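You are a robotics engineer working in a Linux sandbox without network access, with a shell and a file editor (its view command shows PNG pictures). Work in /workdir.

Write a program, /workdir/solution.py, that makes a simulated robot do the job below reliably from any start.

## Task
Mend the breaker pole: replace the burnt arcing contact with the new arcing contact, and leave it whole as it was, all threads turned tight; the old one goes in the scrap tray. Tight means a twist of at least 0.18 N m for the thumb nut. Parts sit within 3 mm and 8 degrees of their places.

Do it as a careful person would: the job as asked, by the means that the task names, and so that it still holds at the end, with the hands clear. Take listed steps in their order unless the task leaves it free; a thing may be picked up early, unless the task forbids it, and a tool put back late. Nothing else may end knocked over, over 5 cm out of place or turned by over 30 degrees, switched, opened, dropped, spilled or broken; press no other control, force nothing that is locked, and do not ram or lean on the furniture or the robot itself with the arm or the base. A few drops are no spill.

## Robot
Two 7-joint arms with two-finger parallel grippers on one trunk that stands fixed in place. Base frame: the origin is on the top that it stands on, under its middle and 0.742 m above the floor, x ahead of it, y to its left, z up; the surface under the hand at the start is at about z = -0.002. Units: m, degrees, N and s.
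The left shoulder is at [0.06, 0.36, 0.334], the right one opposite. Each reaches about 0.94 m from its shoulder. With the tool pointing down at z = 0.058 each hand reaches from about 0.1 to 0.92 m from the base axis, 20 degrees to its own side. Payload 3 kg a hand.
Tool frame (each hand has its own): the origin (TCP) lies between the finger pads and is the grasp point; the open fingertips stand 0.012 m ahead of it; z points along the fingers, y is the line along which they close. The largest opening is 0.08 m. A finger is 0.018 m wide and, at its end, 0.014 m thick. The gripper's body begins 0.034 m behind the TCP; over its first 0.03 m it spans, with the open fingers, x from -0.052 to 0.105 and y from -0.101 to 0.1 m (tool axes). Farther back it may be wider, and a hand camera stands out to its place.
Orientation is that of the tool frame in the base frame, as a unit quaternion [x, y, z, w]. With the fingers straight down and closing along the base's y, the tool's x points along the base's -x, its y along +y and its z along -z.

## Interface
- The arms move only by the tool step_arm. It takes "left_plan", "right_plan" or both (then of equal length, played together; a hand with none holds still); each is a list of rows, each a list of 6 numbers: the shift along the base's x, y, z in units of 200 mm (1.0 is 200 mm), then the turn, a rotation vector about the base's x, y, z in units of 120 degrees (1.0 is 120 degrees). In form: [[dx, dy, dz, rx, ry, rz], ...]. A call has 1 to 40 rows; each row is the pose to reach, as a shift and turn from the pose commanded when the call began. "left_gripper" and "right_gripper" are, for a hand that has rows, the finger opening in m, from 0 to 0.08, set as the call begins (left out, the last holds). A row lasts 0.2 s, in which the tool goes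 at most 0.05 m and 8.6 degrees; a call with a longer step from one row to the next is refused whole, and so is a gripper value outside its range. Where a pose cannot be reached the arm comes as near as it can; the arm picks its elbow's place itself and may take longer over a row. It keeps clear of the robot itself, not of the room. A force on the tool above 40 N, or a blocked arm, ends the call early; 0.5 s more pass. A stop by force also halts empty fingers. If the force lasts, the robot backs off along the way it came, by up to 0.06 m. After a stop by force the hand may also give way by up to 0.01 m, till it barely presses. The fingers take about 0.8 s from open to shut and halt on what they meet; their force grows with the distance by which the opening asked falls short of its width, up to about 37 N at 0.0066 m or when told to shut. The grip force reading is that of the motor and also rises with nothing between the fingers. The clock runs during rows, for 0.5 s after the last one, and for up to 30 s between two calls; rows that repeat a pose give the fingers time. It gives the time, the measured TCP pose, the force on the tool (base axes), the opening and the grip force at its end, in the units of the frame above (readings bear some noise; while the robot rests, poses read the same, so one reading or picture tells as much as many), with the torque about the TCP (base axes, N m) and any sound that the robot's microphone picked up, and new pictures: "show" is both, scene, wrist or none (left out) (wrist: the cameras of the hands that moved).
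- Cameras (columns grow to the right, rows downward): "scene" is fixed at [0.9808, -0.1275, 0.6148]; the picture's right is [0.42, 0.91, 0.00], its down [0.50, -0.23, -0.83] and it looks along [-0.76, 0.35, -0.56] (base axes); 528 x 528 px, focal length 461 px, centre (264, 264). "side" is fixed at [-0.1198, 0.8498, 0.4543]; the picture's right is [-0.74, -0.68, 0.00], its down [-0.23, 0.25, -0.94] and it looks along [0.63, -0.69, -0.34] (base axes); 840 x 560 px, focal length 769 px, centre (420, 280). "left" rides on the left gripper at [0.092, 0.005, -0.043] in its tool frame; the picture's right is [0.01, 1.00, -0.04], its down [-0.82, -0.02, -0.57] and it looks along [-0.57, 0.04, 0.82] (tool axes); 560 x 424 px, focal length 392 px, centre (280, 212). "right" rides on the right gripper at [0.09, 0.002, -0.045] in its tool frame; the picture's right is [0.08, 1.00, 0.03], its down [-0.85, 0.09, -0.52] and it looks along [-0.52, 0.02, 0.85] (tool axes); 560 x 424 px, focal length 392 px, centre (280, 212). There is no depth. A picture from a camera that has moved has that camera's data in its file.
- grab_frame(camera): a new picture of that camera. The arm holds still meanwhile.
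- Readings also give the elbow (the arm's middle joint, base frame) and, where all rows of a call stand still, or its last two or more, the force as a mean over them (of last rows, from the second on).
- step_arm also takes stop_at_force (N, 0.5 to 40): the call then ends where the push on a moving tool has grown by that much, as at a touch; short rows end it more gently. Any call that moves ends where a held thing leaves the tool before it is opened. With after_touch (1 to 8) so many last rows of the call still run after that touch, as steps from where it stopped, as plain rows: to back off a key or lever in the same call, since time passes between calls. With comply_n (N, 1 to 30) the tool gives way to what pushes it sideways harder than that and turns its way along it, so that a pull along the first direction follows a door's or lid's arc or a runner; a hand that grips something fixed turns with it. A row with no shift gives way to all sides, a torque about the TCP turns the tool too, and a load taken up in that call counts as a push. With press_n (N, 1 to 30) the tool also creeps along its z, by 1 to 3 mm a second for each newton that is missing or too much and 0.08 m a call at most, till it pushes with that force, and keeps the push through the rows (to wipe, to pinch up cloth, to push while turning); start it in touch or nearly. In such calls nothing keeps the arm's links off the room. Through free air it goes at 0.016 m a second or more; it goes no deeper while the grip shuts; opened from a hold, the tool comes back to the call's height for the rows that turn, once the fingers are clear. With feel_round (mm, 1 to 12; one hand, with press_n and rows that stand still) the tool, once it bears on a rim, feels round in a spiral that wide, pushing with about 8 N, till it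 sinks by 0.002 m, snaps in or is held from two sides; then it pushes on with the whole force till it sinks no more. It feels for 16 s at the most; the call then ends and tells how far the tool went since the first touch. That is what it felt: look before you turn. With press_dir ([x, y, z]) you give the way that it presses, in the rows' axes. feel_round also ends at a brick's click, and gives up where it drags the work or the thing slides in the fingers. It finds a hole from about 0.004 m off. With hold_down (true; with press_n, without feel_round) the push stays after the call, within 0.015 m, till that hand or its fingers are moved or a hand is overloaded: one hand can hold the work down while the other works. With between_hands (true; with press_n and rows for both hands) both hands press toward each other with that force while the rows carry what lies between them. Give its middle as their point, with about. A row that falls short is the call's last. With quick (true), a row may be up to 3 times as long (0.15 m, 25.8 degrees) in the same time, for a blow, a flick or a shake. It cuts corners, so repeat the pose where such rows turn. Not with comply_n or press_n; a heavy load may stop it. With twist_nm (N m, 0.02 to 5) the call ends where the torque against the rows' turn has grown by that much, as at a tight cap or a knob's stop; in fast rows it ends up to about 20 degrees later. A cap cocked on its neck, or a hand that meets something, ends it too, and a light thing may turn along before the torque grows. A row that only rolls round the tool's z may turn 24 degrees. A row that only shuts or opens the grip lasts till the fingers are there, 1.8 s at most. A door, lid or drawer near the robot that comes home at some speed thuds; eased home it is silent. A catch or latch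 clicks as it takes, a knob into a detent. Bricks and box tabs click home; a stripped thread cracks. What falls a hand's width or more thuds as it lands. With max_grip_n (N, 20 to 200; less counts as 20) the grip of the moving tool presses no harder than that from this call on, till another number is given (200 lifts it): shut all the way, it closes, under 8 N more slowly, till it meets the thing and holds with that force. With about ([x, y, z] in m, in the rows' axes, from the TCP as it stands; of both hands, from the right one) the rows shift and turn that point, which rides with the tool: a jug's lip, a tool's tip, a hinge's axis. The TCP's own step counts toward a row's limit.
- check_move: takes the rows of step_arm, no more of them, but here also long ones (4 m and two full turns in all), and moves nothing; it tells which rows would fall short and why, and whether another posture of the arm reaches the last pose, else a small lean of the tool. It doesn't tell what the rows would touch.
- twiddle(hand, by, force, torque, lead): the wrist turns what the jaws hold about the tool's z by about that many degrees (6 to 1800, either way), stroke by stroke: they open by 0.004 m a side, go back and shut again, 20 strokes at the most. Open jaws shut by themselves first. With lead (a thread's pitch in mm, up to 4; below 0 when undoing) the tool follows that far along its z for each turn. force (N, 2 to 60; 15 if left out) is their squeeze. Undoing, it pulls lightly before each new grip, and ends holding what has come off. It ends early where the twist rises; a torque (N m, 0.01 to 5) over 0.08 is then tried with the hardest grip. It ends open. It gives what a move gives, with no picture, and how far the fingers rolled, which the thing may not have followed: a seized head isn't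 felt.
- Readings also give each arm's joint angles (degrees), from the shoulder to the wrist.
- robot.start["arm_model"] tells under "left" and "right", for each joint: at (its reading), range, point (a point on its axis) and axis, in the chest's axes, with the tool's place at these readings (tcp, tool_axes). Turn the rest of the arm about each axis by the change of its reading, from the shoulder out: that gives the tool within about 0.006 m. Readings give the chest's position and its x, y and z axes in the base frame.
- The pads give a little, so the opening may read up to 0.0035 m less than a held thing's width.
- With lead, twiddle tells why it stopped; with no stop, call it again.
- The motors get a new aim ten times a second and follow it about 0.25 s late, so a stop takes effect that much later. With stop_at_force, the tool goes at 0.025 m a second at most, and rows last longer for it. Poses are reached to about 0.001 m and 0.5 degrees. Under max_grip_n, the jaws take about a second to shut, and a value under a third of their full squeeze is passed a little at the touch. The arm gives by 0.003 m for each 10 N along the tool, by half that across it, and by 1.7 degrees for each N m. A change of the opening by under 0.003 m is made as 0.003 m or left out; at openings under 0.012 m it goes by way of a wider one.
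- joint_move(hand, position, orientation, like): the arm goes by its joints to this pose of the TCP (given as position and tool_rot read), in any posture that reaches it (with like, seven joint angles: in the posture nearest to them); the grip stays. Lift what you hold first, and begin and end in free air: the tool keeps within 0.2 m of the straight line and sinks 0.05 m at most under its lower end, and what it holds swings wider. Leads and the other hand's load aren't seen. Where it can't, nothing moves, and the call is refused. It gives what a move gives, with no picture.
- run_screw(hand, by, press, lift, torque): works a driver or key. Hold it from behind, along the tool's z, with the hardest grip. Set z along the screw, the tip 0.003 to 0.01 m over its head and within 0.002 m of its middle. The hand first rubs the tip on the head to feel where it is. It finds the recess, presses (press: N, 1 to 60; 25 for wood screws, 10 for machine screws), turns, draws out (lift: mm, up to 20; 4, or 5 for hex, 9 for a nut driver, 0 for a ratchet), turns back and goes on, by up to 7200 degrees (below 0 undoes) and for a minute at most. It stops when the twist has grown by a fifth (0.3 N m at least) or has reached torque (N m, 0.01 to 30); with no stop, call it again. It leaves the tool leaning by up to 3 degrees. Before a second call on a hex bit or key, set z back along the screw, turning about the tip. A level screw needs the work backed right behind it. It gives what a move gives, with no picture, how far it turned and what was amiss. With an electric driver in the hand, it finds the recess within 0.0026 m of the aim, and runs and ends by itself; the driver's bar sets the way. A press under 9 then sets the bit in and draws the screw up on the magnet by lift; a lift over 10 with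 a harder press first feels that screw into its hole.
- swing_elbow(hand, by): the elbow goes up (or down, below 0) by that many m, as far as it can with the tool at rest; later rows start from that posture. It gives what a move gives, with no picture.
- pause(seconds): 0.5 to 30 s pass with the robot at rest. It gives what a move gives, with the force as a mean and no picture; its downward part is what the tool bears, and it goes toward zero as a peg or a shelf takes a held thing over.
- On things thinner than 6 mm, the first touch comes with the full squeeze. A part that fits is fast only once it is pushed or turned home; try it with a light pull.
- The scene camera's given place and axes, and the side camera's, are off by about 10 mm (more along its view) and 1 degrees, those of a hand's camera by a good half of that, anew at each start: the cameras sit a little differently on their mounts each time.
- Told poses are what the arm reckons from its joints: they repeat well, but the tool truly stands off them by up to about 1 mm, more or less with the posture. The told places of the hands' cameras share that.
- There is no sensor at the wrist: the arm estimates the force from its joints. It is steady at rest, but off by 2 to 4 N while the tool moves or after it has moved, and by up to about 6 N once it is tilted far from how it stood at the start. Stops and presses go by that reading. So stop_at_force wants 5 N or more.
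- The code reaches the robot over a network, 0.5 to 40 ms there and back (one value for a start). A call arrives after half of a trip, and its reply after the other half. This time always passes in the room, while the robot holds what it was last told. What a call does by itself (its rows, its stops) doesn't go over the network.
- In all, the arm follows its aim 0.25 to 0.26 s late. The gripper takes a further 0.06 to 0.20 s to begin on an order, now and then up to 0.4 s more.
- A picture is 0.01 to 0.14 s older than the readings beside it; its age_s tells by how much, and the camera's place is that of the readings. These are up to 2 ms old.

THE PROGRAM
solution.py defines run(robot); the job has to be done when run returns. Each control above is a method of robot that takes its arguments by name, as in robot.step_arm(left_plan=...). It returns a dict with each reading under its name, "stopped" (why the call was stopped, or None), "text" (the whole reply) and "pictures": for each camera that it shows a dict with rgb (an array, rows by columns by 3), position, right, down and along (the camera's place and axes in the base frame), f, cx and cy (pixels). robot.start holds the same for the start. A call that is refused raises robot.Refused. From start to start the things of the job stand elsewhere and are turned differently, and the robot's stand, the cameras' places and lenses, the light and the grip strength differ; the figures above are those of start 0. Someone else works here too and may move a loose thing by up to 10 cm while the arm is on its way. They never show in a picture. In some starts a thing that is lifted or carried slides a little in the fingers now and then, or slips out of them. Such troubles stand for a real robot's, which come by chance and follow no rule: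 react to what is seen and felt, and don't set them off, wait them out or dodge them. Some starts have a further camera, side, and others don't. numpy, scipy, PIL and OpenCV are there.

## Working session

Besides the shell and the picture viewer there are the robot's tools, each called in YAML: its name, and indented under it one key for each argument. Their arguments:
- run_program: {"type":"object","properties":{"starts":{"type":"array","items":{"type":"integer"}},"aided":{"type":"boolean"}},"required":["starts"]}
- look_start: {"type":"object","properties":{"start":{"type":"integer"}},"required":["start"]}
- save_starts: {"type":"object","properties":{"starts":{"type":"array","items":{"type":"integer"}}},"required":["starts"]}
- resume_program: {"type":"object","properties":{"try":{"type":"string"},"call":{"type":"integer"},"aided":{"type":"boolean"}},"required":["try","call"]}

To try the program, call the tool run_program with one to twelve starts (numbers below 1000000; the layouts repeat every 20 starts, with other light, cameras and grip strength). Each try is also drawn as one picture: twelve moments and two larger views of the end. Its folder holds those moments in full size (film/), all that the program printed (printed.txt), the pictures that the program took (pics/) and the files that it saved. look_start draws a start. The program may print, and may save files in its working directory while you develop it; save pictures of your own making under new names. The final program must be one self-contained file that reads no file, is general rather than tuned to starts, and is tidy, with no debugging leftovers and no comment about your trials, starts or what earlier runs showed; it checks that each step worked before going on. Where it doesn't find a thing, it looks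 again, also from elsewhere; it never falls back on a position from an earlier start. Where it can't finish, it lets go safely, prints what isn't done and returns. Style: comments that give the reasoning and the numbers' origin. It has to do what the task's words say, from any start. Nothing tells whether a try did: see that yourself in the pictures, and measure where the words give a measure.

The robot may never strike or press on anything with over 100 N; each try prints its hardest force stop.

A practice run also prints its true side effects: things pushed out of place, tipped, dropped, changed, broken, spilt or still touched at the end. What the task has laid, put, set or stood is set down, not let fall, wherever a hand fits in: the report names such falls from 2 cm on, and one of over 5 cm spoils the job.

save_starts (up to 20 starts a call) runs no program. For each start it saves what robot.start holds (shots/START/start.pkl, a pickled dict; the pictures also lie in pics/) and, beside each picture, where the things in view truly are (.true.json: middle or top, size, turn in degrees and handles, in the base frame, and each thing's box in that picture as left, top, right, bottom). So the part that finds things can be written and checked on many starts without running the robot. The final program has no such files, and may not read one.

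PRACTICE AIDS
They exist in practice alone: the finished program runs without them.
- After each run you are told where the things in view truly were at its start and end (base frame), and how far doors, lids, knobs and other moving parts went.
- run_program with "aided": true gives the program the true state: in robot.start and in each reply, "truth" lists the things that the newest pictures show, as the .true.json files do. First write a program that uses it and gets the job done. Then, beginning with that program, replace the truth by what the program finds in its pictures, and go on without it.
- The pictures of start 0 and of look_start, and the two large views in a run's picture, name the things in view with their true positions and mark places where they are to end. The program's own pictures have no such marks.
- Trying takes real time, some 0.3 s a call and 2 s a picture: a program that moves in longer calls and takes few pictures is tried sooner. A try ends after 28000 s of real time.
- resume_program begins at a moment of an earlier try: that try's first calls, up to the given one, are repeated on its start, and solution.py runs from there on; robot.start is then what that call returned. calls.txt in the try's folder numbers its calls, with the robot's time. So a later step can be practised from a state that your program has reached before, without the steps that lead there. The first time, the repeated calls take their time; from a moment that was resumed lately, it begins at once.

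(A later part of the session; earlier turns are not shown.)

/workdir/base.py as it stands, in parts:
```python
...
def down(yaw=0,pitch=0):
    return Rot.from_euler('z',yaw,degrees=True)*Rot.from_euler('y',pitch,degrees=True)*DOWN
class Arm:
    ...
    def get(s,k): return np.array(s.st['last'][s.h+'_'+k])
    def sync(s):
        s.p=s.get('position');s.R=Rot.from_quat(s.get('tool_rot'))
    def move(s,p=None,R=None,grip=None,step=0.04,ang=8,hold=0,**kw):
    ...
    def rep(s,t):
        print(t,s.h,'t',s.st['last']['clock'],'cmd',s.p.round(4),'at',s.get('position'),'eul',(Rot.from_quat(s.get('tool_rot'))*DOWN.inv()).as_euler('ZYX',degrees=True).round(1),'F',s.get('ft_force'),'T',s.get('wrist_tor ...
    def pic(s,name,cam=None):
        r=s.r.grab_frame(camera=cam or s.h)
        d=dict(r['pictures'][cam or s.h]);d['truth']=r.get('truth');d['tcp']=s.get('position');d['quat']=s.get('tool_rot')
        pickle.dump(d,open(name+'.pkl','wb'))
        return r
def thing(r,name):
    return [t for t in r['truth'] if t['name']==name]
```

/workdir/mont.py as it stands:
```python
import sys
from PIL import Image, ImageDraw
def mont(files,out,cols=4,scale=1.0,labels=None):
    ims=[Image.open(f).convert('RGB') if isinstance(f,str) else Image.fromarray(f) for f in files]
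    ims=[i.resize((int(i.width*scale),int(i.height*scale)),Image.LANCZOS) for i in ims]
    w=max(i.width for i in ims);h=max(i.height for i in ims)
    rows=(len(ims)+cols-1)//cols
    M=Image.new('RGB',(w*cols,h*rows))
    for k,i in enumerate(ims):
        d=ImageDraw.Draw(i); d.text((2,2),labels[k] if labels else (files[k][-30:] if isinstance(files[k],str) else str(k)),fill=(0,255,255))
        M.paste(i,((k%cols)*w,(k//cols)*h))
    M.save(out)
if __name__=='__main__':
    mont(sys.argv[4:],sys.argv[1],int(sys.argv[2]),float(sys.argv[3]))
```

```bash
cd /workdir; grep -v '^left_\|^right_\|^chest' runs/003_start0/printed.txt | sed 's/ q \[.*//' | cut -c1-900 | head -40; ls runs/003_start0/pics runs/003_start0/film;  python3 mont.py v/a.png 3 0.8 $(ls runs/003_start0/pics/*.png | grep -v /000)
```

```text
move right t 1.9 cmd [0.4  0.   0.33] at [3.994e-01 2.000e-04 3.301e-01] eul [45.  -0.1  0.1] F [-0.4 -0.9  2. ] T [ 0.12 -0.08  0.06] open 0.0802 0.0
move right t 3.7 cmd [0.344 0.077 0.182] at [0.3436 0.0771 0.1818] eul [92.3  0.2  0. ] F [-1.2  1.5  1.3] T [-0.2  -0.1   0.03] open 0.0399 0.0
{'stopped': None, 'text': 'every row is in reach', 'every row is in reach': '', 'truth': [{'name': 'arcing contact', 'centre': [0.266, 0.347, 0.022], 'size': [0.024, 0.016, 0.048], 'yaw': 10.0, 'tilt': 0, 'foot_top_z': [-0.002, 0.045]}, {'name': 'arc hood', 'centre': [0.341, 0.145, 0.079], 'size': [0.159, 0.054, 0.064], 'yaw': -88.0, 'tilt': 0, 'foot_top_z': [0.047, 0.111]}, {'name': 'thumb nut', 'centre': [0.339, 0.212, 0.062], 'size': [0.027, 0.027, 0.016], 'yaw': -88.0, 'tilt': 0, 'foot_top_z': [0.054, 0.07]}, {'name': 'thumb nut', 'centre': [0.344, 0.077, 0.062], 'size': [0.027, 0.027, 0.016], 'yaw': -88.0, 'tilt': 0, 'foot_top_z': [0.054, 0.07]}, {'name': 'pole scrap',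 'top': [0.372, -0.115, 0.002], 'size': [0.121, 0.089], 'yaw': -105.0}, {'name': 'scrap tray', 'centre': [0.372, -0.115, 0.013], 'size': [0.127, 0.094, 0.03], 'yaw': -105.0, 'tilt': 0, 'foot_top_z': [-0.002, 0.028]}, {
{'stopped': None, 'text': 'right hand would fall short: row 1 (row 1: joint 2, 4 at its end (1 is at the shoulder); short by 0.071 m and 0.0 degrees; no clear posture reaches the last pose from here; it does with the tool turned by [1.0, -15.0, 0.0] degrees about the base axes)', 'right hand would fall short': 'row 1 (row 1: joint 2, 4 at its end (1 is at the shoulder); short by 0.071 m and 0.0 degrees; no clear posture reaches the last pose from here; it does with the tool turned by [1.0, -15.0, 0.0] degrees about the base axes)', 'truth': [{'name': 'arcing contact', 'centre': [0.266, 0.347, 0.022], 'size': [0.024, 0.016, 0.048], 'yaw': 10.0, 'tilt': 0, 'foot_top_z': [-0.002, 0.045]}, {'name': 'arc hood', 'centre': [0.341, 0.145, 0.079], 'size': [0.159, 0.054, 0.064], 'yaw': -88.0, 'tilt': 0, 'foot_top_z': [0.047, 0.111]}, {'name': 'thumb nut', 'centre': [0.339, 0.212, 0.062], 'size': [
{'stopped': None, 'text': 'every row is in reach', 'every row is in reach': '', 'truth': [{'name': 'arcing contact', 'centre': [0.266, 0.347, 0.022], 'size': [0.024, 0.016, 0.048], 'yaw': 10.0, 'tilt': 0, 'foot_top_z': [-0.002, 0.045]}, {'name': 'arc hood', 'centre': [0.341, 0.145, 0.079], 'size': [0.159, 0.054, 0.064], 'yaw': -88.0, 'tilt': 0, 'foot_top_z': [0.047, 0.111]}, {'name': 'thumb nut', 'centre': [0.339, 0.212, 0.062], 'size': [0.027, 0.027, 0.016], 'yaw': -88.0, 'tilt': 0, 'foot_top_z': [0.054, 0.07]}, {'name': 'thumb nut', 'centre': [0.344, 0.077, 0.062], 'size': [0.027, 0.027, 0.016], 'yaw': -88.0, 'tilt': 0, 'foot_top_z': [0.054, 0.07]}, {'name': 'pole scrap',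 'top': [0.372, -0.115, 0.002], 'size': [0.121, 0.089], 'yaw': -105.0}, {'name': 'scrap tray', 'centre': [0.372, -0.115, 0.013], 'size': [0.127, 0.094, 0.03], 'yaw': -105.0, 'tilt': 0, 'foot_top_z': [-0.002, 0.028]}, {
move right t 4.8 cmd [0.344 0.077 0.102] at [0.3439 0.0768 0.1021] eul [92.1  0.2  0. ] F [0.  0.5 0.2] T [-0.06 -0.07  0.  ] open 0.0399 0.1
move right t 6.7 cmd [0.344 0.077 0.07 ] at [0.3441 0.0771 0.0696] eul [92.1  0.   0. ] F [-1.2 -0.2  2.8] T [-0.01 -0.18  0.03] open 0.0399 0.1
clock: 6.7
right joints allow a turn about the tool's z of: [190.0, -210.0]
move right t 8.5 cmd [0.344 0.077 0.07 ] at [0.3442 0.0771 0.0698] eul [ 1.021e+02  1.000e-01 -1.000e-01] F [-0.4  0.   1.4] T [-0.02 -0.12  0.01] open 0.0399 0.1
move right t 10.2 cmd [0.344 0.077 0.07 ] at [0.3437 0.0774 0.0698] eul [ 1.12e+02  1.00e-01 -1.00e-01] F [ 0.5 -1.2 -0.1] T [ 0.11  0.02 -0.02] open 0.0399 0.1
move right t 11.3 cmd [0.344 0.077 0.07 ] at [0.3439 0.0773 0.0698] eul [ 1.169e+02  2.000e-01 -1.000e-01] F [ 1.4 -0.1  1.6] T [-0.02  0.03  0.07] open 0.0399 0.0
move right t 12.4 cmd [0.344 0.077 0.07 ] at [0.3437 0.0774 0.0697] eul [ 1.218e+02  2.000e-01 -1.000e-01] F [1.5 1.1 0.8] T [-0.16  0.08 -0.04] open 0.0399 0.0
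move right t 13.5 cmd [0.344 0.077 0.07 ] at [0.3449 0.0763 0.0698] eul [ 1.257e+02 -1.000e-01 -1.000e-01] F [ 5.  -0.3  1.2] T [-0.02  0.39 -0.14] open 0.0399 0.0
move right t 14.6 cmd [0.344 0.077 0.07 ] at [0.3469 0.075  0.0699] eul [129.3  -0.6   0. ] F [ 8.1 -4.3  1.6] T [ 0.13  0.21 -0.43] open 0.0399 0.2
STOPPED stopped in row 2 (right hand): the force on the tool changed by as much as was asked; the commanded pose now lies on the row's line, as far along as the tool got
move right t 15.6 cmd [0.3469 0.0747 0.0698] at [0.3469 0.0747 0.0698] eul [129.7  -0.7   0.2] F [ 1.5 -1.6  2. ] T [ 0.1   0.1  -0.06] open 0.0399 0.0
move right t 17.1 cmd [0.344 0.077 0.07 ] at [0.344  0.0777 0.0696] eul [91.8  0.1 -0.1] F [1.3 0.2 1.3] T [-0.12  0.04  0.04] open 0.0399 0.1
move right t 18.6 cmd [0.344 0.077 0.07 ] at [0.3445 0.0775 0.07  ] eul [82.   0.1 -0.1] F [-1.   1.6  1.6] T [-0.14 -0.16  0.11] open 0.0399 0.0
move right t 20.3 cmd [0.344 0.077 0.07 ] at [0.3446 0.0772 0.0695] eul [72.   0.2 -0. ] F [-0.4  1.6 -1.3] T [-0.22 -0.07 -0.06] open 0.0399 0.1
move right t 21.4 cmd [0.344 0.077 0.07 ] at [0.3442 0.0774 0.0704] eul [67.2  0.   0. ] F [-0.1 -0.6  0.8] T [0.   0.04 0.  ] open 0.0399 0.0
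move right t 22.6 cmd [0.344 0.077 0.07 ] at [0.3438 0.0773 0.0701] eul [62.1  0.1  0.1] F [-0.4 -1.3  1.4] T [ 0.13 -0.02  0.04] open 0.0399 0.1
  1.000e-01]
move right t 23.5 cmd [0.344 0.077 0.07 ] at [0.3427 0.0763 0.07  ] eul [58.4 -0.1  0.1] F [-2.7 -2.9  3.4] T [ 0.18 -0.21  0.22] open 0.0399 0.1
STOPPED stopped in row 3 (right hand): the force on the tool changed by as much as was asked; the commanded pose now lies on the row's line, as far along as the tool got
move right t 24.6 cmd [0.3419 0.0757 0.07  ] at [0.3419 0.0757 0.07  ] eul [56.9 -0.2  0.1] F [-0.1  0.   1.8] T [-0.09 -0.08  0.08] open 0.0399 0.0
move right t 25.5 cmd [0.344 0.077 0.07 ] at [0.3446 0.0773 0.0697] eul [72.2 -0.2  0. ] F [ 1.1 -0.6  1.4] T [0.13 0.08 0.1 ] open 0.0399 0.0
move right t 26.6 cmd [0.344 0.077 0.162] at [0.3439 0.0766 0.1618] eul [72.   0.1 -0.1] F [2.2 1.2 2. ] T [-0.12  0.14  0.03] open 0.0399 0.0
clock: 30.1
fingers rolled: 0.0
strokes: 0
stopped: the jaws are shut, and hold nothing
tw right t 30.1 cmd [0.344 0.077 0.162] at [0.3439 0.0766 0.1615] eul [72.   0.2 -0. ] F [2.1 1.2 1.9] T [-0.12  0.14  0.04] open 0.0 0.2
clock: 32.1
fingers rolled: 0.0
strokes: 0
stopped: the jaws are shut, and hold nothing
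tw right t 32.1 cmd [0.344 0.077 0.162] at [0.3439 0.0766 0.1615] eul [72.   0.2 -0. ] F [2.1 1.2 1.9] T [-0.12  0.14  0.04] open 0.0 0.1
runs/003_start0/film:
00_0s.png
01_7s.png
02_7s.png
03_7s.png
04_12s.png
05_12s.png
06_19s.png
07_19s.png
08_25s.png
09_30s.png
10_30s.png
11_32s.png

runs/003_start0/pics:
000_left.json
000_left.png
000_right.json
000_right.png
000_scene.json
000_scene.png
000_side.json
000_side.png
007_right.json
007_right.png
010_right.json
010_right.png
011_side.json
011_side.png
012_scene.json
012_scene.png
021_side.json
021_side.png
```

View /workdir/v/a.png

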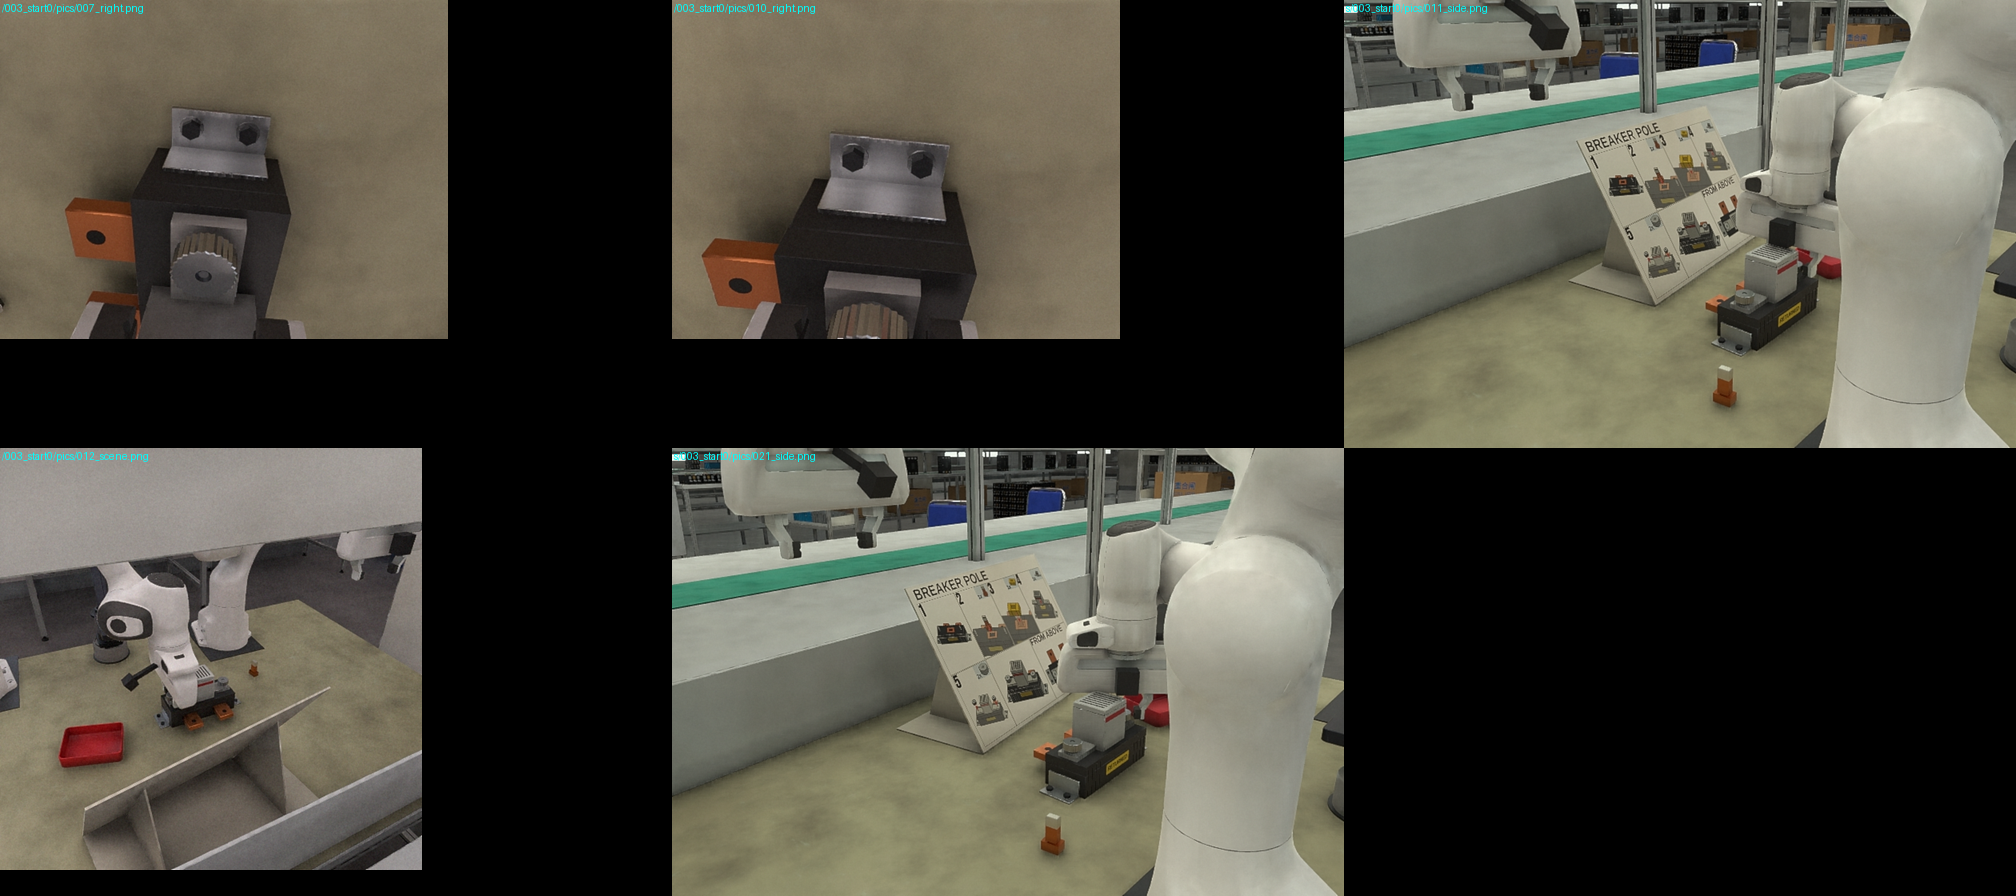

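```bash
cd /workdir; sed -i 's/^DOWN=/np.set_printoptions(suppress=True,linewidth=200)\nDOWN=/; s/,.q.,s.get(.joint angles.))/)/' base.py; cat >> base.py <<'E'
def extra(r):
    return ' | '.join(l for l in r['text'].split('\n') if not l.startswith(('left_','right_','chest','clock')) and 'joints allow' not in l)
def tr(r,*names):
    return [(t['name'],t.get('centre'),t['yaw'],t.get('tilt')) for t in r['truth'] if not names or t['name'] in names]
E
cat base.py - > solution.py <<'E'
def run(robot):
    st={'last':robot.start}
    L=Arm(robot,'left',st);R=Arm(robot,'right',st)
    n=np.array(thing(robot.start,'thumb nut')[1]['centre'])
    R.move([0.4,0.0,0.33],down(45))
    R.move(n+[0,0,0.12],down(92),grip=0.04)
    R.move(n+[0,0,0.04])
    r=R.move(n+[0,0,0.008],stop_at_force=8,step=0.005)
    R.move(R=down(92-25))
    for i in range(2):
        r=robot.twiddle(hand='right',by=-50,force=40,lead=-1.0); st['last']=r; R.rep('tw');print(extra(r),tr(r,'thumb nut'))
        R.sync()
        R.move(n+[0,0,0.008],R=down(92-25),grip=0.036)
    for i in range(40):
        r=R.move(grip=0.0)
        r=R.move(R=down(92+25),ang=17)
        print(i,extra(r),tr(r,'thumb nut')[1])
        r=R.move(grip=0.036)
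        z=thing(r,'thumb nut')[1]['centre'][2]
        R.move([n[0],n[1],z+0.008],R=down(92-25),ang=17)
    R.move(n+[0,0,0.05]);R.pic('a')
E
```

```text
(no output)
```

run_program:
  starts: [0]
  aided: true

```text
start 0: the program ran to its end; ended at 201 s after 171 calls; force stops 0; side effects: none; picture: runs/004_start0/film.png
truly, at the start (base frame, m): arcing contact middle [0.266, 0.347, 0.022], turned 10.0 degrees; arc hood middle [0.341, 0.145, 0.079], turned -88.0 degrees; thumb nut middle [0.339, 0.212, 0.062], turned -88.0 degrees; thumb nut middle [0.344, 0.077, 0.062], turned -88.0 degrees; pole scrap top [0.372, -0.115, 0.002], turned -105.0 degrees; leaflet middle [0.625, 0.045, 0.124], turned -80.0 degrees; scrap tray middle [0.372, -0.115, 0.013], turned -105.0 degrees
truly, at the end (base frame, m): arcing contact middle [0.266, 0.347, 0.022], turned 10.0 degrees; arc hood middle [0.341, 0.145, 0.079], turned -88.0 degrees; thumb nut middle [0.339, 0.212, 0.062], turned -88.0 degrees; thumb nut middle [0.344, 0.077, 0.068], turned -146.0 degrees; pole scrap top [0.372, -0.115, 0.002], turned -105.0 degrees; scrap tray middle [0.372, -0.115, 0.013], turned -105.0 degrees; leaflet middle [0.625, 0.045, 0.124], turned -80.0 degrees
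   -0.1  -0.1] F [-3.5  1.   0. ] T [ 0.11 -0.02 -0.05] open 0.0258 36.6
36  ('thumb nut', [0.344, 0.077, 0.068], 64.0, 0)
move right t 186.4 cmd [0.344 0.077 0.076] at [0.3433 0.0778 0.0763] eul [116.9   0.1  -0.1] F [ 0.2 -0.7  0. ] T [ 0.13 -0.03 -0.03] open 0.0357 0.1
move right t 187.5 cmd [0.344 0.077 0.076] at [0.3437 0.0768 0.0758] eul [66.4 -0.1  0.1] F [-0.2  0.3  0.4] T [-0.05 -0.07  0.1 ] open 0.0357 0.1
move right t 188.4 cmd [0.344 0.077 0.076] at [0.3433 0.0771 0.0758] eul [67.  -0.1  0.1] F [-2.1  0.8  0.7] T [ 0.03 -0.08  0.04] open 0.0258 37.2
move right t 189.5 cmd [0.344 0.077 0.076] at [0.3436 0.0771 0.076 ] eul [117.1   0.2   0. ] F [-0.2 -1.9  1.5] T [ 0.09 -0.1   0.02] open 0.0258 37.1
37  ('thumb nut', [0.344, 0.077, 0.068], 114.0, 0)
move right t 190.4 cmd [0.344 0.077 0.076] at [0.3436 0.0771 0.0759] eul [117.1   0.2   0. ] F [ 0.  -0.7  0.9] T [-0.03 -0.08  0.  ] open 0.0357 0.0
move right t 191.6 cmd [0.344 0.077 0.076] at [0.344  0.0766 0.0764] eul [66.6  0.2 -0. ] F [ 1.6  1.1 -0.4] T [-0.18  0.17  0.01] open 0.0357 0.2
move right t 192.5 cmd [0.344 0.077 0.076] at [0.3434 0.0772 0.0759] eul [66.6  0.2 -0. ] F [-1.6  2.3  0.8] T [-0.21 -0.01 -0.01] open 0.0255 36.9
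move right t 193.6 cmd [0.344 0.077 0.076] at [0.3439 0.0773 0.076 ] eul [117.1   0.2   0. ] F [-1.   0.9  1.4] T [-0.12  0.02  0.02] open 0.0255 37.0
38  ('thumb nut', [0.344, 0.077, 0.068], 164.0, 0)
move right t 194.5 cmd [0.344 0.077 0.076] at [0.3438 0.0773 0.0759] eul [117.1   0.2   0. ] F [-1.2  0.7  1.9] T [-0.15 -0.07  0.09] open 0.0365 0.2
move right t 195.6 cmd [0.344 0.077 0.076] at [0.3439 0.0764 0.0753] eul [66.6  0.2 -0. ] F [-0.6 -0.9 -0.1] T [ 0.04 -0.07 -0.02] open 0.0365 0.1
move right t 196.7 cmd [0.344 0.077 0.076] at [0.3433 0.0772 0.0766] eul [66.8  0.1  0.1] F [-2.4  0.3  0.6] T [ 0.22 -0.03  0.  ] open 0.0258 36.9
move right t 197.8 cmd [0.344 0.077 0.076] at [0.3436 0.0772 0.0767] eul [116.7   0.1  -0.1] F [-2.9 -1.4  3.5] T [ 0.01 -0.25  0.06] open 0.0258 36.4
39  ('thumb nut', [0.344, 0.077, 0.068], -146.0, 0)
move right t 198.8 cmd [0.344 0.077 0.076] at [0.3436 0.077  0.0757] eul [116.7   0.1  -0.1] F [-2.2 -1.2  0.5] T [ 0.04 -0.26  0.1 ] open 0.0357 0.1
move right t 200.0 cmd [0.344 0.077 0.076] at [0.3433 0.0769 0.0757] eul [66.7  0.   0. ] F [1.  0.1 2.8] T [0.02 0.09 0.05] open 0.0357 0.1
move right t 200.7 cmd [0.344 0.077 0.112] at [0.3438 0.0772 0.112 ] eul [66.9 -0.1 -0.1] F [0.4 0.5 0.9] T [-0.03  0.    0.1 ] open 0.0357 0.0
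```

```bash
cd /workdir; head -24 runs/004_start0/printed.txt; grep '^[0-9]' runs/004_start0/printed.txt
```

```text
move right t 1.9 cmd [0.4  0.   0.33] at [0.3994 0.0002 0.3301] eul [45.  -0.1  0.1] F [-0.4 -0.9  2. ] T [ 0.12 -0.08  0.06] open 0.0802 0.0
move right t 3.7 cmd [0.344 0.077 0.182] at [0.3436 0.0771 0.1818] eul [92.3  0.2  0. ] F [-1.2  1.5  1.3] T [-0.2  -0.1   0.03] open 0.0399 0.0
move right t 4.6 cmd [0.344 0.077 0.102] at [0.3442 0.0767 0.1017] eul [92.1  0.2  0. ] F [-0.3  0.3  0.9] T [ 0.02 -0.08  0.04] open 0.0399 0.1
move right t 6.5 cmd [0.344 0.077 0.07 ] at [0.3441 0.0772 0.0693] eul [92.1  0.   0. ] F [-0.5 -0.4  2.9] T [-0.02 -0.05  0.05] open 0.0399 0.2
move right t 7.9 cmd [0.344 0.077 0.07 ] at [0.3437 0.0769 0.0697] eul [66.7 -0.1  0.1] F [1.7 0.  0.1] T [0.01 0.21 0.05] open 0.0399 0.1
tw right t 21.6 cmd [0.344 0.077 0.07 ] at [0.3433 0.0773 0.0698] eul [115.6   0.    0. ] F [-0.2  1.4 -0.4] T [-0.19  0.05  0.09] open 0.041 0.0
fingers rolled: -50.0 | strokes: 2 [('thumb nut', [0.339, 0.212, 0.062], -88.0, 0), ('thumb nut', [0.344, 0.077, 0.062], -38.0, 0)]
move right t 23.5 cmd [0.344 0.077 0.07 ] at [0.3437 0.077  0.0703] eul [66.6 -0.3  0.2] F [1.1 1.  1.5] T [-0.17  0.09  0.06] open 0.0361 0.0
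tw right t 29.6 cmd [0.344 0.077 0.07 ] at [0.3436 0.0772 0.0703] eul [117.1  -0.2   0.1] F [ 0.6 -0.5 -0.1] T [0.09 0.07 0.03] open 0.0395 0.2
fingers rolled: -50.0 | strokes: 1 [('thumb nut', [0.339, 0.212, 0.062], -88.0, 0), ('thumb nut', [0.344, 0.077, 0.063], 12.0, 0)]
move right t 31.5 cmd [0.344 0.077 0.07 ] at [0.3434 0.0771 0.0699] eul [66.4  0.1 -0.1] F [-1.7  0.1  1.2] T [ 0.06 -0.25  0.02] open 0.0353 0.0
move right t 32.4 cmd [0.344 0.077 0.07 ] at [0.3433 0.0772 0.0699] eul [66.9  0.1 -0.1] F [-1.7  0.2  1.5] T [ 0.02 -0.2   0.04] open 0.0258 36.5
move right t 33.5 cmd [0.344 0.077 0.07 ] at [0.3436 0.0772 0.0701] eul [116.9  -0.1  -0.1] F [ 0.4 -0.4  0.6] T [0.06 0.03 0.07] open 0.0258 37.1
0  ('thumb nut', [0.344, 0.077, 0.063], 62.0, 0)
move right t 34.4 cmd [0.344 0.077 0.07 ] at [0.3436 0.0773 0.0701] eul [116.9  -0.1  -0.1] F [-0.1 -0.6  0.6] T [0.05 0.   0.04] open 0.0361 0.1
move right t 35.5 cmd [0.344 0.077 0.071] at [0.3439 0.077  0.0708] eul [66.3 -0.1 -0.3] F [ 0.1  1.1 -0.4] T [-0.18 -0.1   0.05] open 0.0361 0.0
move right t 36.6 cmd [0.344 0.077 0.071] at [0.3434 0.0773 0.071 ] eul [66.8 -0.1 -0.3] F [-2.4  2.2  0.3] T [-0.07 -0.02  0.06] open 0.0258 37.4
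move right t 37.8 cmd [0.344 0.077 0.071] at [0.3436 0.0774 0.0711] eul [117.1   0.3  -0.2] F [ 0.6 -0.2  0.8] T [ 0.06 -0.08  0.05] open 0.0258 37.2
1  ('thumb nut', [0.344, 0.077, 0.063], 112.0, 0)
move right t 38.7 cmd [0.344 0.077 0.071] at [0.3437 0.0774 0.0711] eul [117.   -0.1   0.1] F [0.5 0.4 0.7] T [-0.02 -0.11  0.  ] open 0.0357 0.0
move right t 39.8 cmd [0.344 0.077 0.071] at [0.3439 0.0765 0.0715] eul [66.5  0.1  0.1] F [0.5 1.7 1.8] T [-0.23 -0.02  0.02] open 0.0357 0.0
move right t 40.9 cmd [0.344 0.077 0.071] at [0.3432 0.0771 0.0705] eul [67.   0.1  0.1] F [-1.7  2.7  2. ] T [-0.15  0.05  0.03] open 0.0255 37.1
move right t 42.0 cmd [0.344 0.077 0.071] at [0.3437 0.0771 0.0706] eul [116.8   0.1   0.1] F [ 0.  -0.6  2. ] T [ 0.   -0.16  0.02] open 0.0255 37.1
2  ('thumb nut', [0.344, 0.077, 0.063], 162.0, 0)
0  ('thumb nut', [0.344, 0.077, 0.063], 62.0, 0)
1  ('thumb nut', [0.344, 0.077, 0.063], 112.0, 0)
2  ('thumb nut', [0.344, 0.077, 0.063], 162.0, 0)
3  ('thumb nut', [0.344, 0.077, 0.063], -148.0, 0)
4  ('thumb nut', [0.344, 0.077, 0.063], -98.0, 0)
5  ('thumb nut', [0.344, 0.077, 0.063], -48.0, 0)
6  ('thumb nut', [0.344, 0.077, 0.064], 3.0, 0)
7  ('thumb nut', [0.344, 0.077, 0.064], 53.0, 0)
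8  ('thumb nut', [0.344, 0.077, 0.064], 103.0, 0)
9  ('thumb nut', [0.344, 0.077, 0.064], 153.0, 0)
10  ('thumb nut', [0.344, 0.077, 0.064], -157.0, 0)
11  ('thumb nut', [0.344, 0.077, 0.064], -107.0, 0)
12  ('thumb nut', [0.344, 0.077, 0.064], -57.0, 0)
13  ('thumb nut', [0.344, 0.077, 0.065], -7.0, 0)
14  ('thumb nut', [0.344, 0.077, 0.065], 43.0, 0)
15  ('thumb nut', [0.344, 0.077, 0.065], 93.0, 0)
16  ('thumb nut', [0.344, 0.077, 0.065], 143.0, 0)
17  ('thumb nut', [0.344, 0.077, 0.065], -167.0, 0)
18  ('thumb nut', [0.344, 0.077, 0.065], -117.0, 0)
19  ('thumb nut', [0.344, 0.077, 0.065], -67.0, 0)
20  ('thumb nut', [0.344, 0.077, 0.066], -17.0, 0)
21  ('thumb nut', [0.344, 0.077, 0.066], 33.0, 0)
22  ('thumb nut', [0.344, 0.077, 0.066], 84.0, 0)
23  ('thumb nut', [0.344, 0.077, 0.066], 133.0, 0)
24  ('thumb nut', [0.344, 0.077, 0.066], -177.0, 0)
25  ('thumb nut', [0.344, 0.077, 0.066], -126.0, 0)
26  ('thumb nut', [0.344, 0.077, 0.066], -76.0, 0)
27  ('thumb nut', [0.344, 0.077, 0.066], -26.0, 0)
28  ('thumb nut', [0.344, 0.077, 0.067], 24.0, 0)
29  ('thumb nut', [0.344, 0.077, 0.067], 73.0, 0)
30  ('thumb nut', [0.344, 0.077, 0.067], 124.0, 0)
31  ('thumb nut', [0.344, 0.077, 0.067], 174.0, 0)
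32  ('thumb nut', [0.344, 0.077, 0.067], -137.0, 0)
33  ('thumb nut', [0.344, 0.077, 0.067], -87.0, 0)
34  ('thumb nut', [0.344, 0.077, 0.067], -36.0, 0)
35  ('thumb nut', [0.344, 0.077, 0.068], 14.0, 0)
36  ('thumb nut', [0.344, 0.077, 0.068], 64.0, 0)
37  ('thumb nut', [0.344, 0.077, 0.068], 114.0, 0)
38  ('thumb nut', [0.344, 0.077, 0.068], 164.0, 0)
39  ('thumb nut', [0.344, 0.077, 0.068], -146.0, 0)
```

```bash
cd /workdir; cat >> base.py <<'E'
def undo(A,n,yaw,idx):
    z=n[2]+0.008
    A.move(n+[0,0,0.12],down(yaw),grip=0.04)
    A.move(n+[0,0,0.04])
    r=A.move(n+[0,0,0.008],down(yaw-25),stop_at_force=8,step=0.005)
    rep=A.rep;A.rep=lambda t:0
    for i in range(130):
        r=A.move(grip=0.0);f0=A.get('ft_force')[2];z0=A.get('position')[2]
        z+=0.001*50/360
        r=A.move([n[0],n[1],z+0.002],R=down(yaw+25),ang=8.4)
        f=A.get('ft_force')[2]
        print(i,extra(r),tr(r,'thumb nut')[idx],round(f0,1),round(f,1),round(A.get('position')[2]-z0,4),A.get('wrist_torque')[2])
        if A.get('position')[2]-z0>0.0013:
            r=A.move([n[0],n[1],z+0.005],hold=2)
            print('   pull',A.get('ft_force')[2],A.get('position')[2]-z0,tr(r,'thumb nut')[idx],extra(r))
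            if A.get('position')[2]-z0>0.004: break
            A.move([n[0],n[1],z])
        r=A.move([n[0],n[1],z],grip=0.036)
        A.move(R=down(yaw-25),ang=17)
    A.rep=rep
    A.move(n+[0,0,0.05]);A.pic('held'+A.h)
    A.move(n+[0,0,0.1],down(yaw))
def put(A,p,R=None,op=0.045):
    A.move([p[0],p[1],A.p[2]],R)
    A.move(np.array(p)+[0,0,0.008])
    r=A.move(np.array(p)+[0,0,-0.006],step=0.001,stop_at_force=6)
    A.move(grip=op,hold=1)
    r=A.move(A.p+[0,0,0.06]);A.pic('put%d'%r['clock'])
    A.move([p[0],p[1],0.2])
E
cat base.py - > solution.py <<'E'
def run(robot):
    st={'last':robot.start}
    L=Arm(robot,'left',st);R=Arm(robot,'right',st)
    n=np.array(thing(robot.start,'thumb nut')[1]['centre'])
    m=np.array(thing(robot.start,'thumb nut')[0]['centre'])
    c=(n+m)/2;c[2]=0
    R.move([0.4,0.0,0.33],down(45))
    undo(R,n,92,1)
    put(R,[0.25,0.0,0.014],down(45))
    R.move([0.4,-0.3,0.3])
    L.move([0.4,0.25,0.33],down(-45))
    undo(L,m,-88,0)
    put(L,[0.42,0.36,0.014],down(-45))
    L.move([0.45,0.47,0.33])
    R.move(c+[0,0,0.2],down(2),grip=0.08)
    R.move(c+[0,0,0.095])
    R.move(grip=0,hold=3)
    r=R.move(c+[0,0,0.18],step=0.005,stop_at_force=15);R.pic('hoodheld');print(extra(r),r['truth'])
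    put(R,[0.2,0.13,0.095-0.049],op=0.08)
    for k,(dz,yaw,pitch) in enumerate([(0.15,2,0),(0.12,2,0),(0.12,92,0),(0.12,47,0)]):
        R.move(c+[0,0,dz],down(yaw,pitch));r=R.pic('in%d'%k)
    R.move(c+[0.06,0,0.13],down(2,30));r=R.pic('in5')
    R.pic('s','side')
    print(r['truth'])
E
```

```text
(no output)
```

run_program:
  starts: [0]
  aided: true

```text
start 0: the program ran to its end; ended at 510 s after 403 calls; force stops 0; side effects: none; picture: runs/005_start0/film.png
truly, at the start (base frame, m): arcing contact middle [0.266, 0.347, 0.022], turned 10.0 degrees; arc hood middle [0.341, 0.145, 0.079], turned -88.0 degrees; thumb nut middle [0.339, 0.212, 0.062], turned -88.0 degrees; thumb nut middle [0.344, 0.077, 0.062], turned -88.0 degrees; pole scrap top [0.372, -0.115, 0.002], turned -105.0 degrees; leaflet middle [0.625, 0.045, 0.124], turned -80.0 degrees; scrap tray middle [0.372, -0.115, 0.013], turned -105.0 degrees
truly, at the end (base frame, m): arcing contact middle [0.266, 0.347, 0.022], turned 10.0 degrees; arc hood middle [0.2, 0.13, 0.03], turned -88.0 degrees; contact keeper middle [0.341, 0.145, 0.055], turned -88.0 degrees; thumb nut middle [0.419, 0.36, 0.006], turned -28.0 degrees; thumb nut middle [0.249, 0.0, 0.006], turned -120.0 degrees; burnt arcing contact middle [0.341, 0.145, 0.057], turned -88.0 degrees; pole scrap top [0.372, -0.115, 0.002], turned -105.0 degrees; leaflet middle [0.625, 0.045, 0.124], turned -80.0 degrees; scrap tray middle [0.372, -0.115, 0.013], turned -105.0 degrees
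 0. ] F [ 0.3 -0.5 -1.6] T [-0.01  0.02  0.05] open 0.0597 37.1
move right t 499.2 cmd [0.2005 0.1306 0.0454] at [0.2005 0.1307 0.0453] eul [ 1.8 -0.   0.1] F [ 0.5 -0.3  0. ] T [-0.03  0.03  0.04] open 0.0794 0.2
move right t 500.1 cmd [0.2005 0.1306 0.1054] at [0.2004 0.1303 0.1049] eul [ 1.8 -0.   0.1] F [-0.7 -0.5 -0.1] T [ 0.   -0.01 -0.05] open 0.0794 0.0
move right t 501.2 cmd [0.2  0.13 0.2 ] at [0.2001 0.1292 0.1998] eul [ 1.8 -0.1  0.1] F [ 0.7 -0.2  0.5] T [-0.02  0.    0.06] open 0.0794 0.1
move right t 502.5 cmd [0.3415 0.1445 0.15  ] at [0.3431 0.144  0.149 ] eul [1.8 0.2 0. ] F [-0.4  0.8  1.9] T [-0.13 -0.1   0.05] open 0.0794 0.1
move right t 503.3 cmd [0.3415 0.1445 0.12  ] at [0.3418 0.144  0.1197] eul [ 1.8 -0.   0.1] F [-0.1  0.   0.1] T [-0.09 -0.04  0.1 ] open 0.0794 0.1
move right t 506.2 cmd [0.3415 0.1445 0.12  ] at [0.3418 0.1444 0.1197] eul [92.3 -0.1 -0.2] F [-0.7 -0.5  1.1] T [ 0.06 -0.08 -0.05] open 0.0794 0.0
move right t 507.9 cmd [0.3415 0.1445 0.12  ] at [0.3416 0.1443 0.1201] eul [47.  -0.3  0. ] F [-1.  -0.5  1.3] T [ 0.03 -0.07 -0.1 ] open 0.0794 0.2
move right t 509.8 cmd [0.4015 0.1445 0.13  ] at [0.4017 0.1447 0.1303] eul [ 2.2 30.   0.1] F [1.2 1.4 1.1] T [-0.09  0.07  0.1 ] open 0.0794 0.0
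[{'name': 'arcing contact', 'centre': [0.266, 0.347, 0.022], 'size': [0.024, 0.016, 0.048], 'yaw': 10.0, 'tilt': 0, 'foot_top_z': [-0.002, 0.045]}, {'name': 'arc hood', 'centre': [0.2, 0.13, 0.03], 'size': [0.159, 0.054, 0.064], 'yaw': -88.0, 'tilt': 0, 'foot_top_z': [-0.002, 0.061]}, {'name': 'contact keeper', 'centre': [0.341, 0.145, 0.055], 'size': [0.04, 0.03, 0.014], 'yaw': -88.0, 'tilt': 0, 'foot_top_z': [0.048, 0.061]}, {'name': 'thumb nut', 'centre': [0.419, 0.36, 0.006], 'size': [0.027, 0.027, 0.016], 'yaw': -28.0, 'tilt': 0, 'foot_top_z': [-0.002, 0.014]}, {'name': 'thumb nut', 'centre': [0.249, 0.0, 0.006], 'size': [0.027, 0.027, 0.016], 'yaw': -120.0, 'tilt': 0, 'foot_top_z': [-0.002, 0.014]}, {'name': 'burnt arcing contact', 'centre': [0.341, 0.145, 0.057], 'size': [0.024, 0.016, 0.048], 'yaw': -88.0, 'tilt': 0, 'foot_top_z': [0.034, 0.081]}, {'name': 'pole scrap', 'top': [0.372, -0.115, 0.002], 'size': [0.121, 0.089], 'yaw': -105.0}, {'name': 'leaflet', 'centre': [0.625, 0.045, 0.124], 'size': [0.401, 0.184, 0.253], 'yaw': -80.0, 'tilt': 0, 'foot_top_z': [-0.002, 0.251]}, {'name': 'scrap tray', 'centre': [0.372, -0.115, 0.013], 'size': [0.127, 0.094, 0.03], 'yaw': -105.0, 'tilt': 0, 'foot_top_z': [-0.002, 0.028]}]
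```

```bash
cd /workdir; grep -B5 -A3 pull runs/005_start0/printed.txt | cut -c1-200 | tail -50; tail -3 runs/005_start0/calls.txt; python3 mont.py v/a.png 4 0.85 $(ls runs/005_start0/pics/*t.png | grep -v /000)
```

```text
39  ('thumb nut', [0.344, 0.077, 0.068], 111.0, 0) 2.0 -0.1 0.0002 0.02
40  ('thumb nut', [0.344, 0.077, 0.068], 162.0, 0) 1.4 -0.8 0.0001 -0.06
41  ('thumb nut', [0.344, 0.077, 0.068], -148.0, 0) 1.5 -1.7 0.0002 0.01
42  ('thumb nut', [0.344, 0.077, 0.068], -98.0, 0) 0.8 -2.5 0.0001 -0.01
43  ('thumb nut', [0.344, 0.077, 0.071], -48.0, 0) -1.3 -0.6 0.0024 0.02
   pull -0.2 0.004900000000000002 ('thumb nut', [0.344, 0.077, 0.073], -48.0, 0) 
move right t 227.8 cmd [0.344 0.077 0.112] at [0.3436 0.0775 0.1104] eul [116.8   0.1  -0.1] F [1.6 0.4 0.5] T [-0.07  0.18  0.  ] open 0.0255 36.8
move right t 229.3 cmd [0.344 0.077 0.162] at [0.3436 0.0769 0.16  ] eul [92.3  0.   0. ] F [0.6 0.2 0.8] T [-0.03  0.07 -0.09] open 0.0255 37.3
move right t 231.0 cmd [0.25  0.    0.162] at [ 0.2502 -0.      0.1598] eul [45.  -0.1 -0. ] F [ 0.8  0.1 -1.2] T [0.08 0.17 0.03] open 0.0255 37.4
--
39  ('thumb nut', [0.339, 0.212, 0.068], 115.0, 0) -1.6 -12.3 0.0002 0.34
40  ('thumb nut', [0.339, 0.212, 0.068], 164.0, 0) -0.9 -11.6 0.0 0.24
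41  ('thumb nut', [0.339, 0.212, 0.068], -145.0, 0) -1.9 -4.6 0.0002 0.34
42  ('thumb nut', [0.339, 0.212, 0.068], -95.0, 0) -1.2 -4.3 0.0001 0.09
43  ('thumb nut', [0.339, 0.212, 0.071], -46.0, 1) 0.1 -1.4 0.0034 0.07
   pull -1.7 0.005500000000000005 ('thumb nut', [0.339, 0.212, 0.074], -46.0, 0) 
move left t 470.4 cmd [0.339 0.212 0.112] at [0.3391 0.2111 0.1107] eul [-62.9   0.2   0.1] F [-1.4  1.  -2.3] T [ 0.13  0.07 -0.12] open 0.0255 36.8
move left t 471.8 cmd [0.339 0.212 0.162] at [0.3385 0.2118 0.1601] eul [-88.2   0.2   0. ] F [-1.   1.  -2.1] T [ 0.07 -0.08 -0.05] open 0.0255 36.7
move left t 473.5 cmd [0.42  0.36  0.162] at [0.4201 0.36   0.1598] eul [-45.2   0.   -0.3] F [-2.4  0.7 -1. ] T [-0.04 -0.43 -0.02] open 0.0255 37.1
401 509.8 s step_arm
402 509.8 s grab_frame
403 509.9 s grab_frame
```

View /workdir/v/a.png

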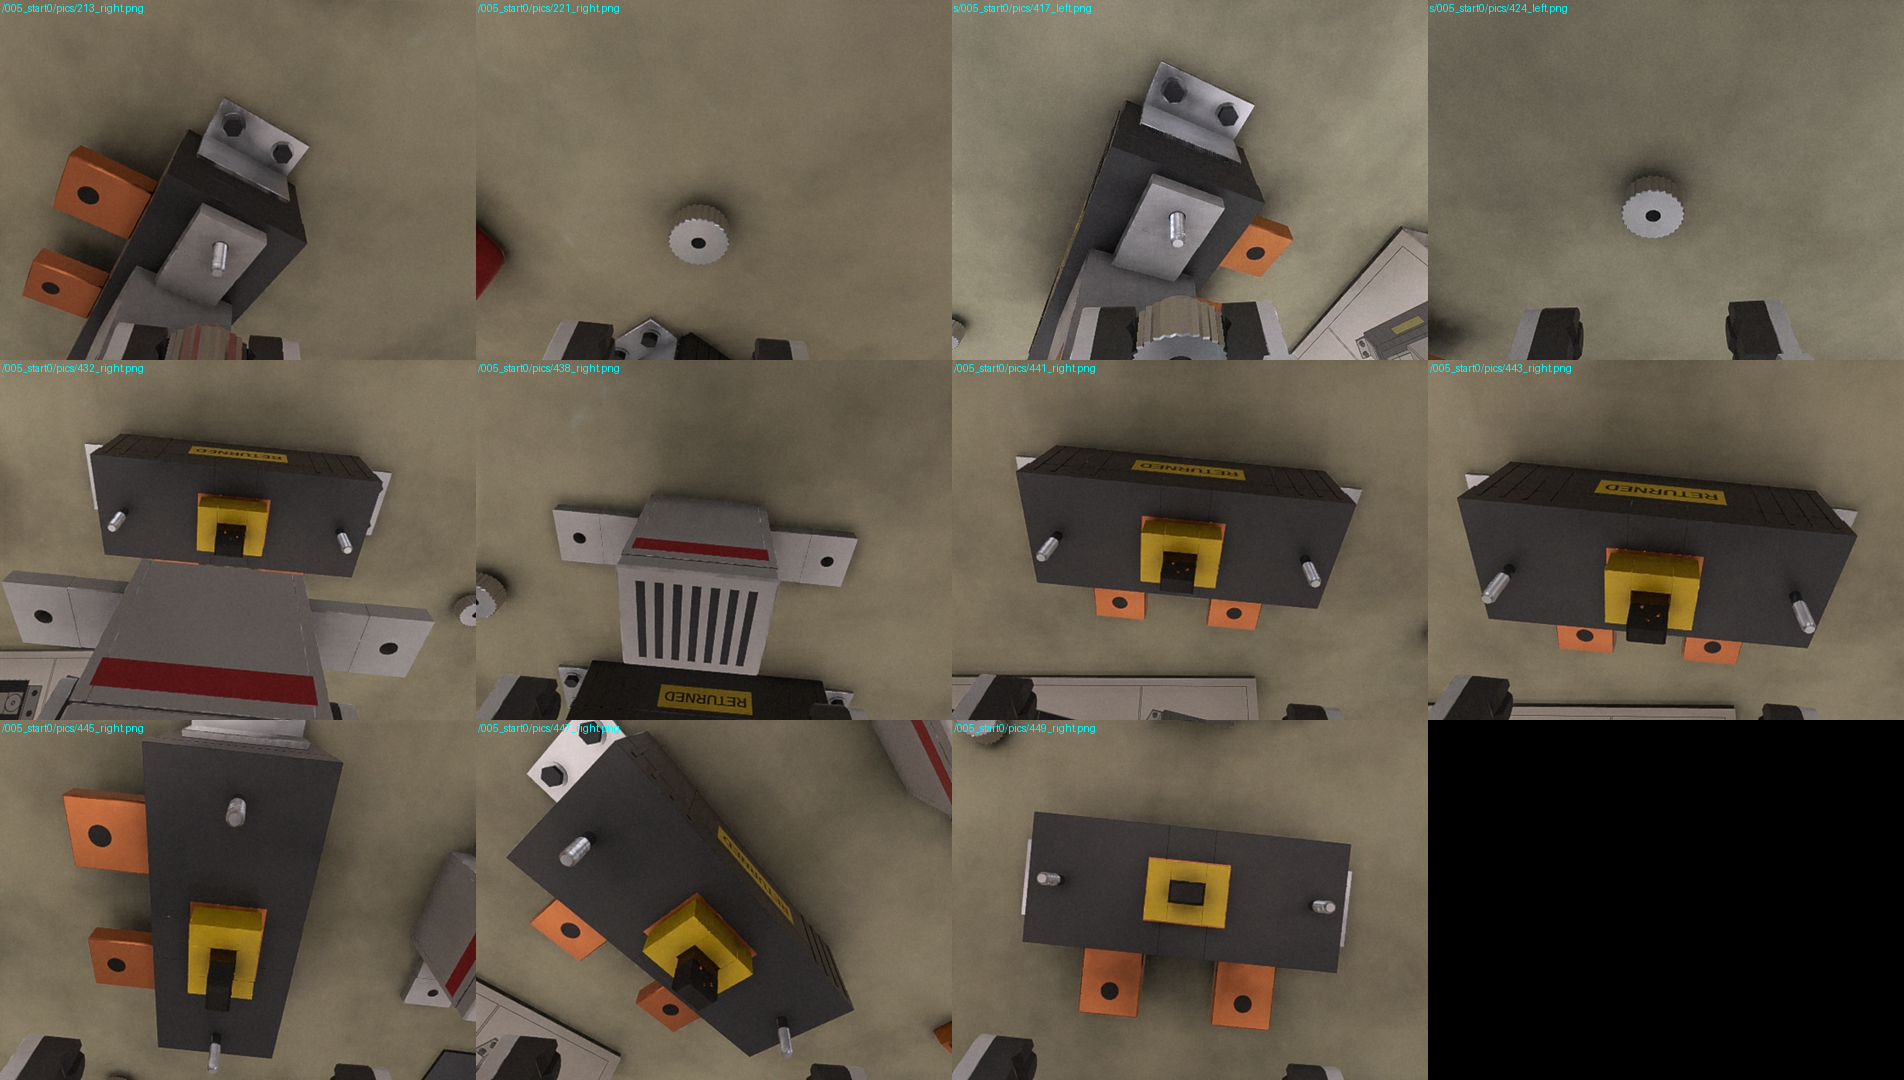

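```bash
cd /workdir; cat base.py - > solution.py <<'E'
def run(robot):
    st={'last':robot.start}
    L=Arm(robot,'left',st);R=Arm(robot,'right',st)
    c=np.array([0.3413,0.1447,0])
    R.move(c+[0,0,0.12],down(2),grip=0.06)
    R.move(c+[0,0,0.063],stop_at_force=8)
    R.move(grip=0,hold=2)
    r=R.move(c+[0,0,0.12],step=0.005,stop_at_force=25);R.pic('kheld');print(extra(r),tr(r,'contact keeper'))
    put(R,[0.44,0.0,0.063-0.05],op=0.06)
    R.move(c+[0,0,0.11],down(92),grip=0.04);R.pic('old')
    R.move(c+[0,0,0.11],down(2),grip=0.04);R.pic('old2')
    R.move(c+[0,0,0.074],stop_at_force=8)
    R.move(grip=0,hold=2)
    for i in range(8):
        r=R.move(R.p+[0,0,0.002],step=0.002);print(extra(r),tr(r,'burnt arcing contact'))
    R.move(c+[0,0,0.14]);R.pic('oheld')
    put(R,[0.372,-0.115,0.074-0.034+0.002],op=0.04)
    R.move(c+[0,0,0.1],down(2));R.pic('sock')
    R.move(c+[0.06,0,0.11],down(2,30));r=R.pic('sock2')
    R.move(c+[0,0,0.15],down(2))
    k=np.array([0.266,0.347,0])
    R.move(k+[0,0,0.15],down(100))
    R.move(k+[0,0,0.08]);R.pic('new')
    R.move(k+[0,0,0.038],stop_at_force=8)
    R.move(grip=0,hold=2)
    R.move(k+[0,0,0.15])
    R.move(c+[0,0,0.15],down(2))
    r=R.move(c+[0,0,0.094],down(2));R.pic('nheld');print(tr(r,'arcing contact'))
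    for dx,dy in [(3,0),(2,0),(1,0),(-1,0),(-2,0),(-3,0),(0,3),(0,2),(0,1),(0,-1),(0,-2),(0,-3),(0,0)]:
        o=c+[dx/1000,dy/1000,0]
        R.move(o+[0,0,0.092])
        r=R.move(o+[0,0,0.070],step=0.001,stop_at_force=6);print('INS',dx,dy,R.get('position'),R.get('ft_force'),extra(r)[:20],tr(r,'arcing contact'))
    for i in range(4):
        r=R.move(R.p-[0,0,0.002]);print(extra(r),tr(r,'arcing contact'))
    R.sync()
    R.move(grip=0.04)
    R.move(c+[0,0,0.12]);R.pic('newin')
    R.move(c+[0,0,0.12])
E
```

```text
(no output)
```

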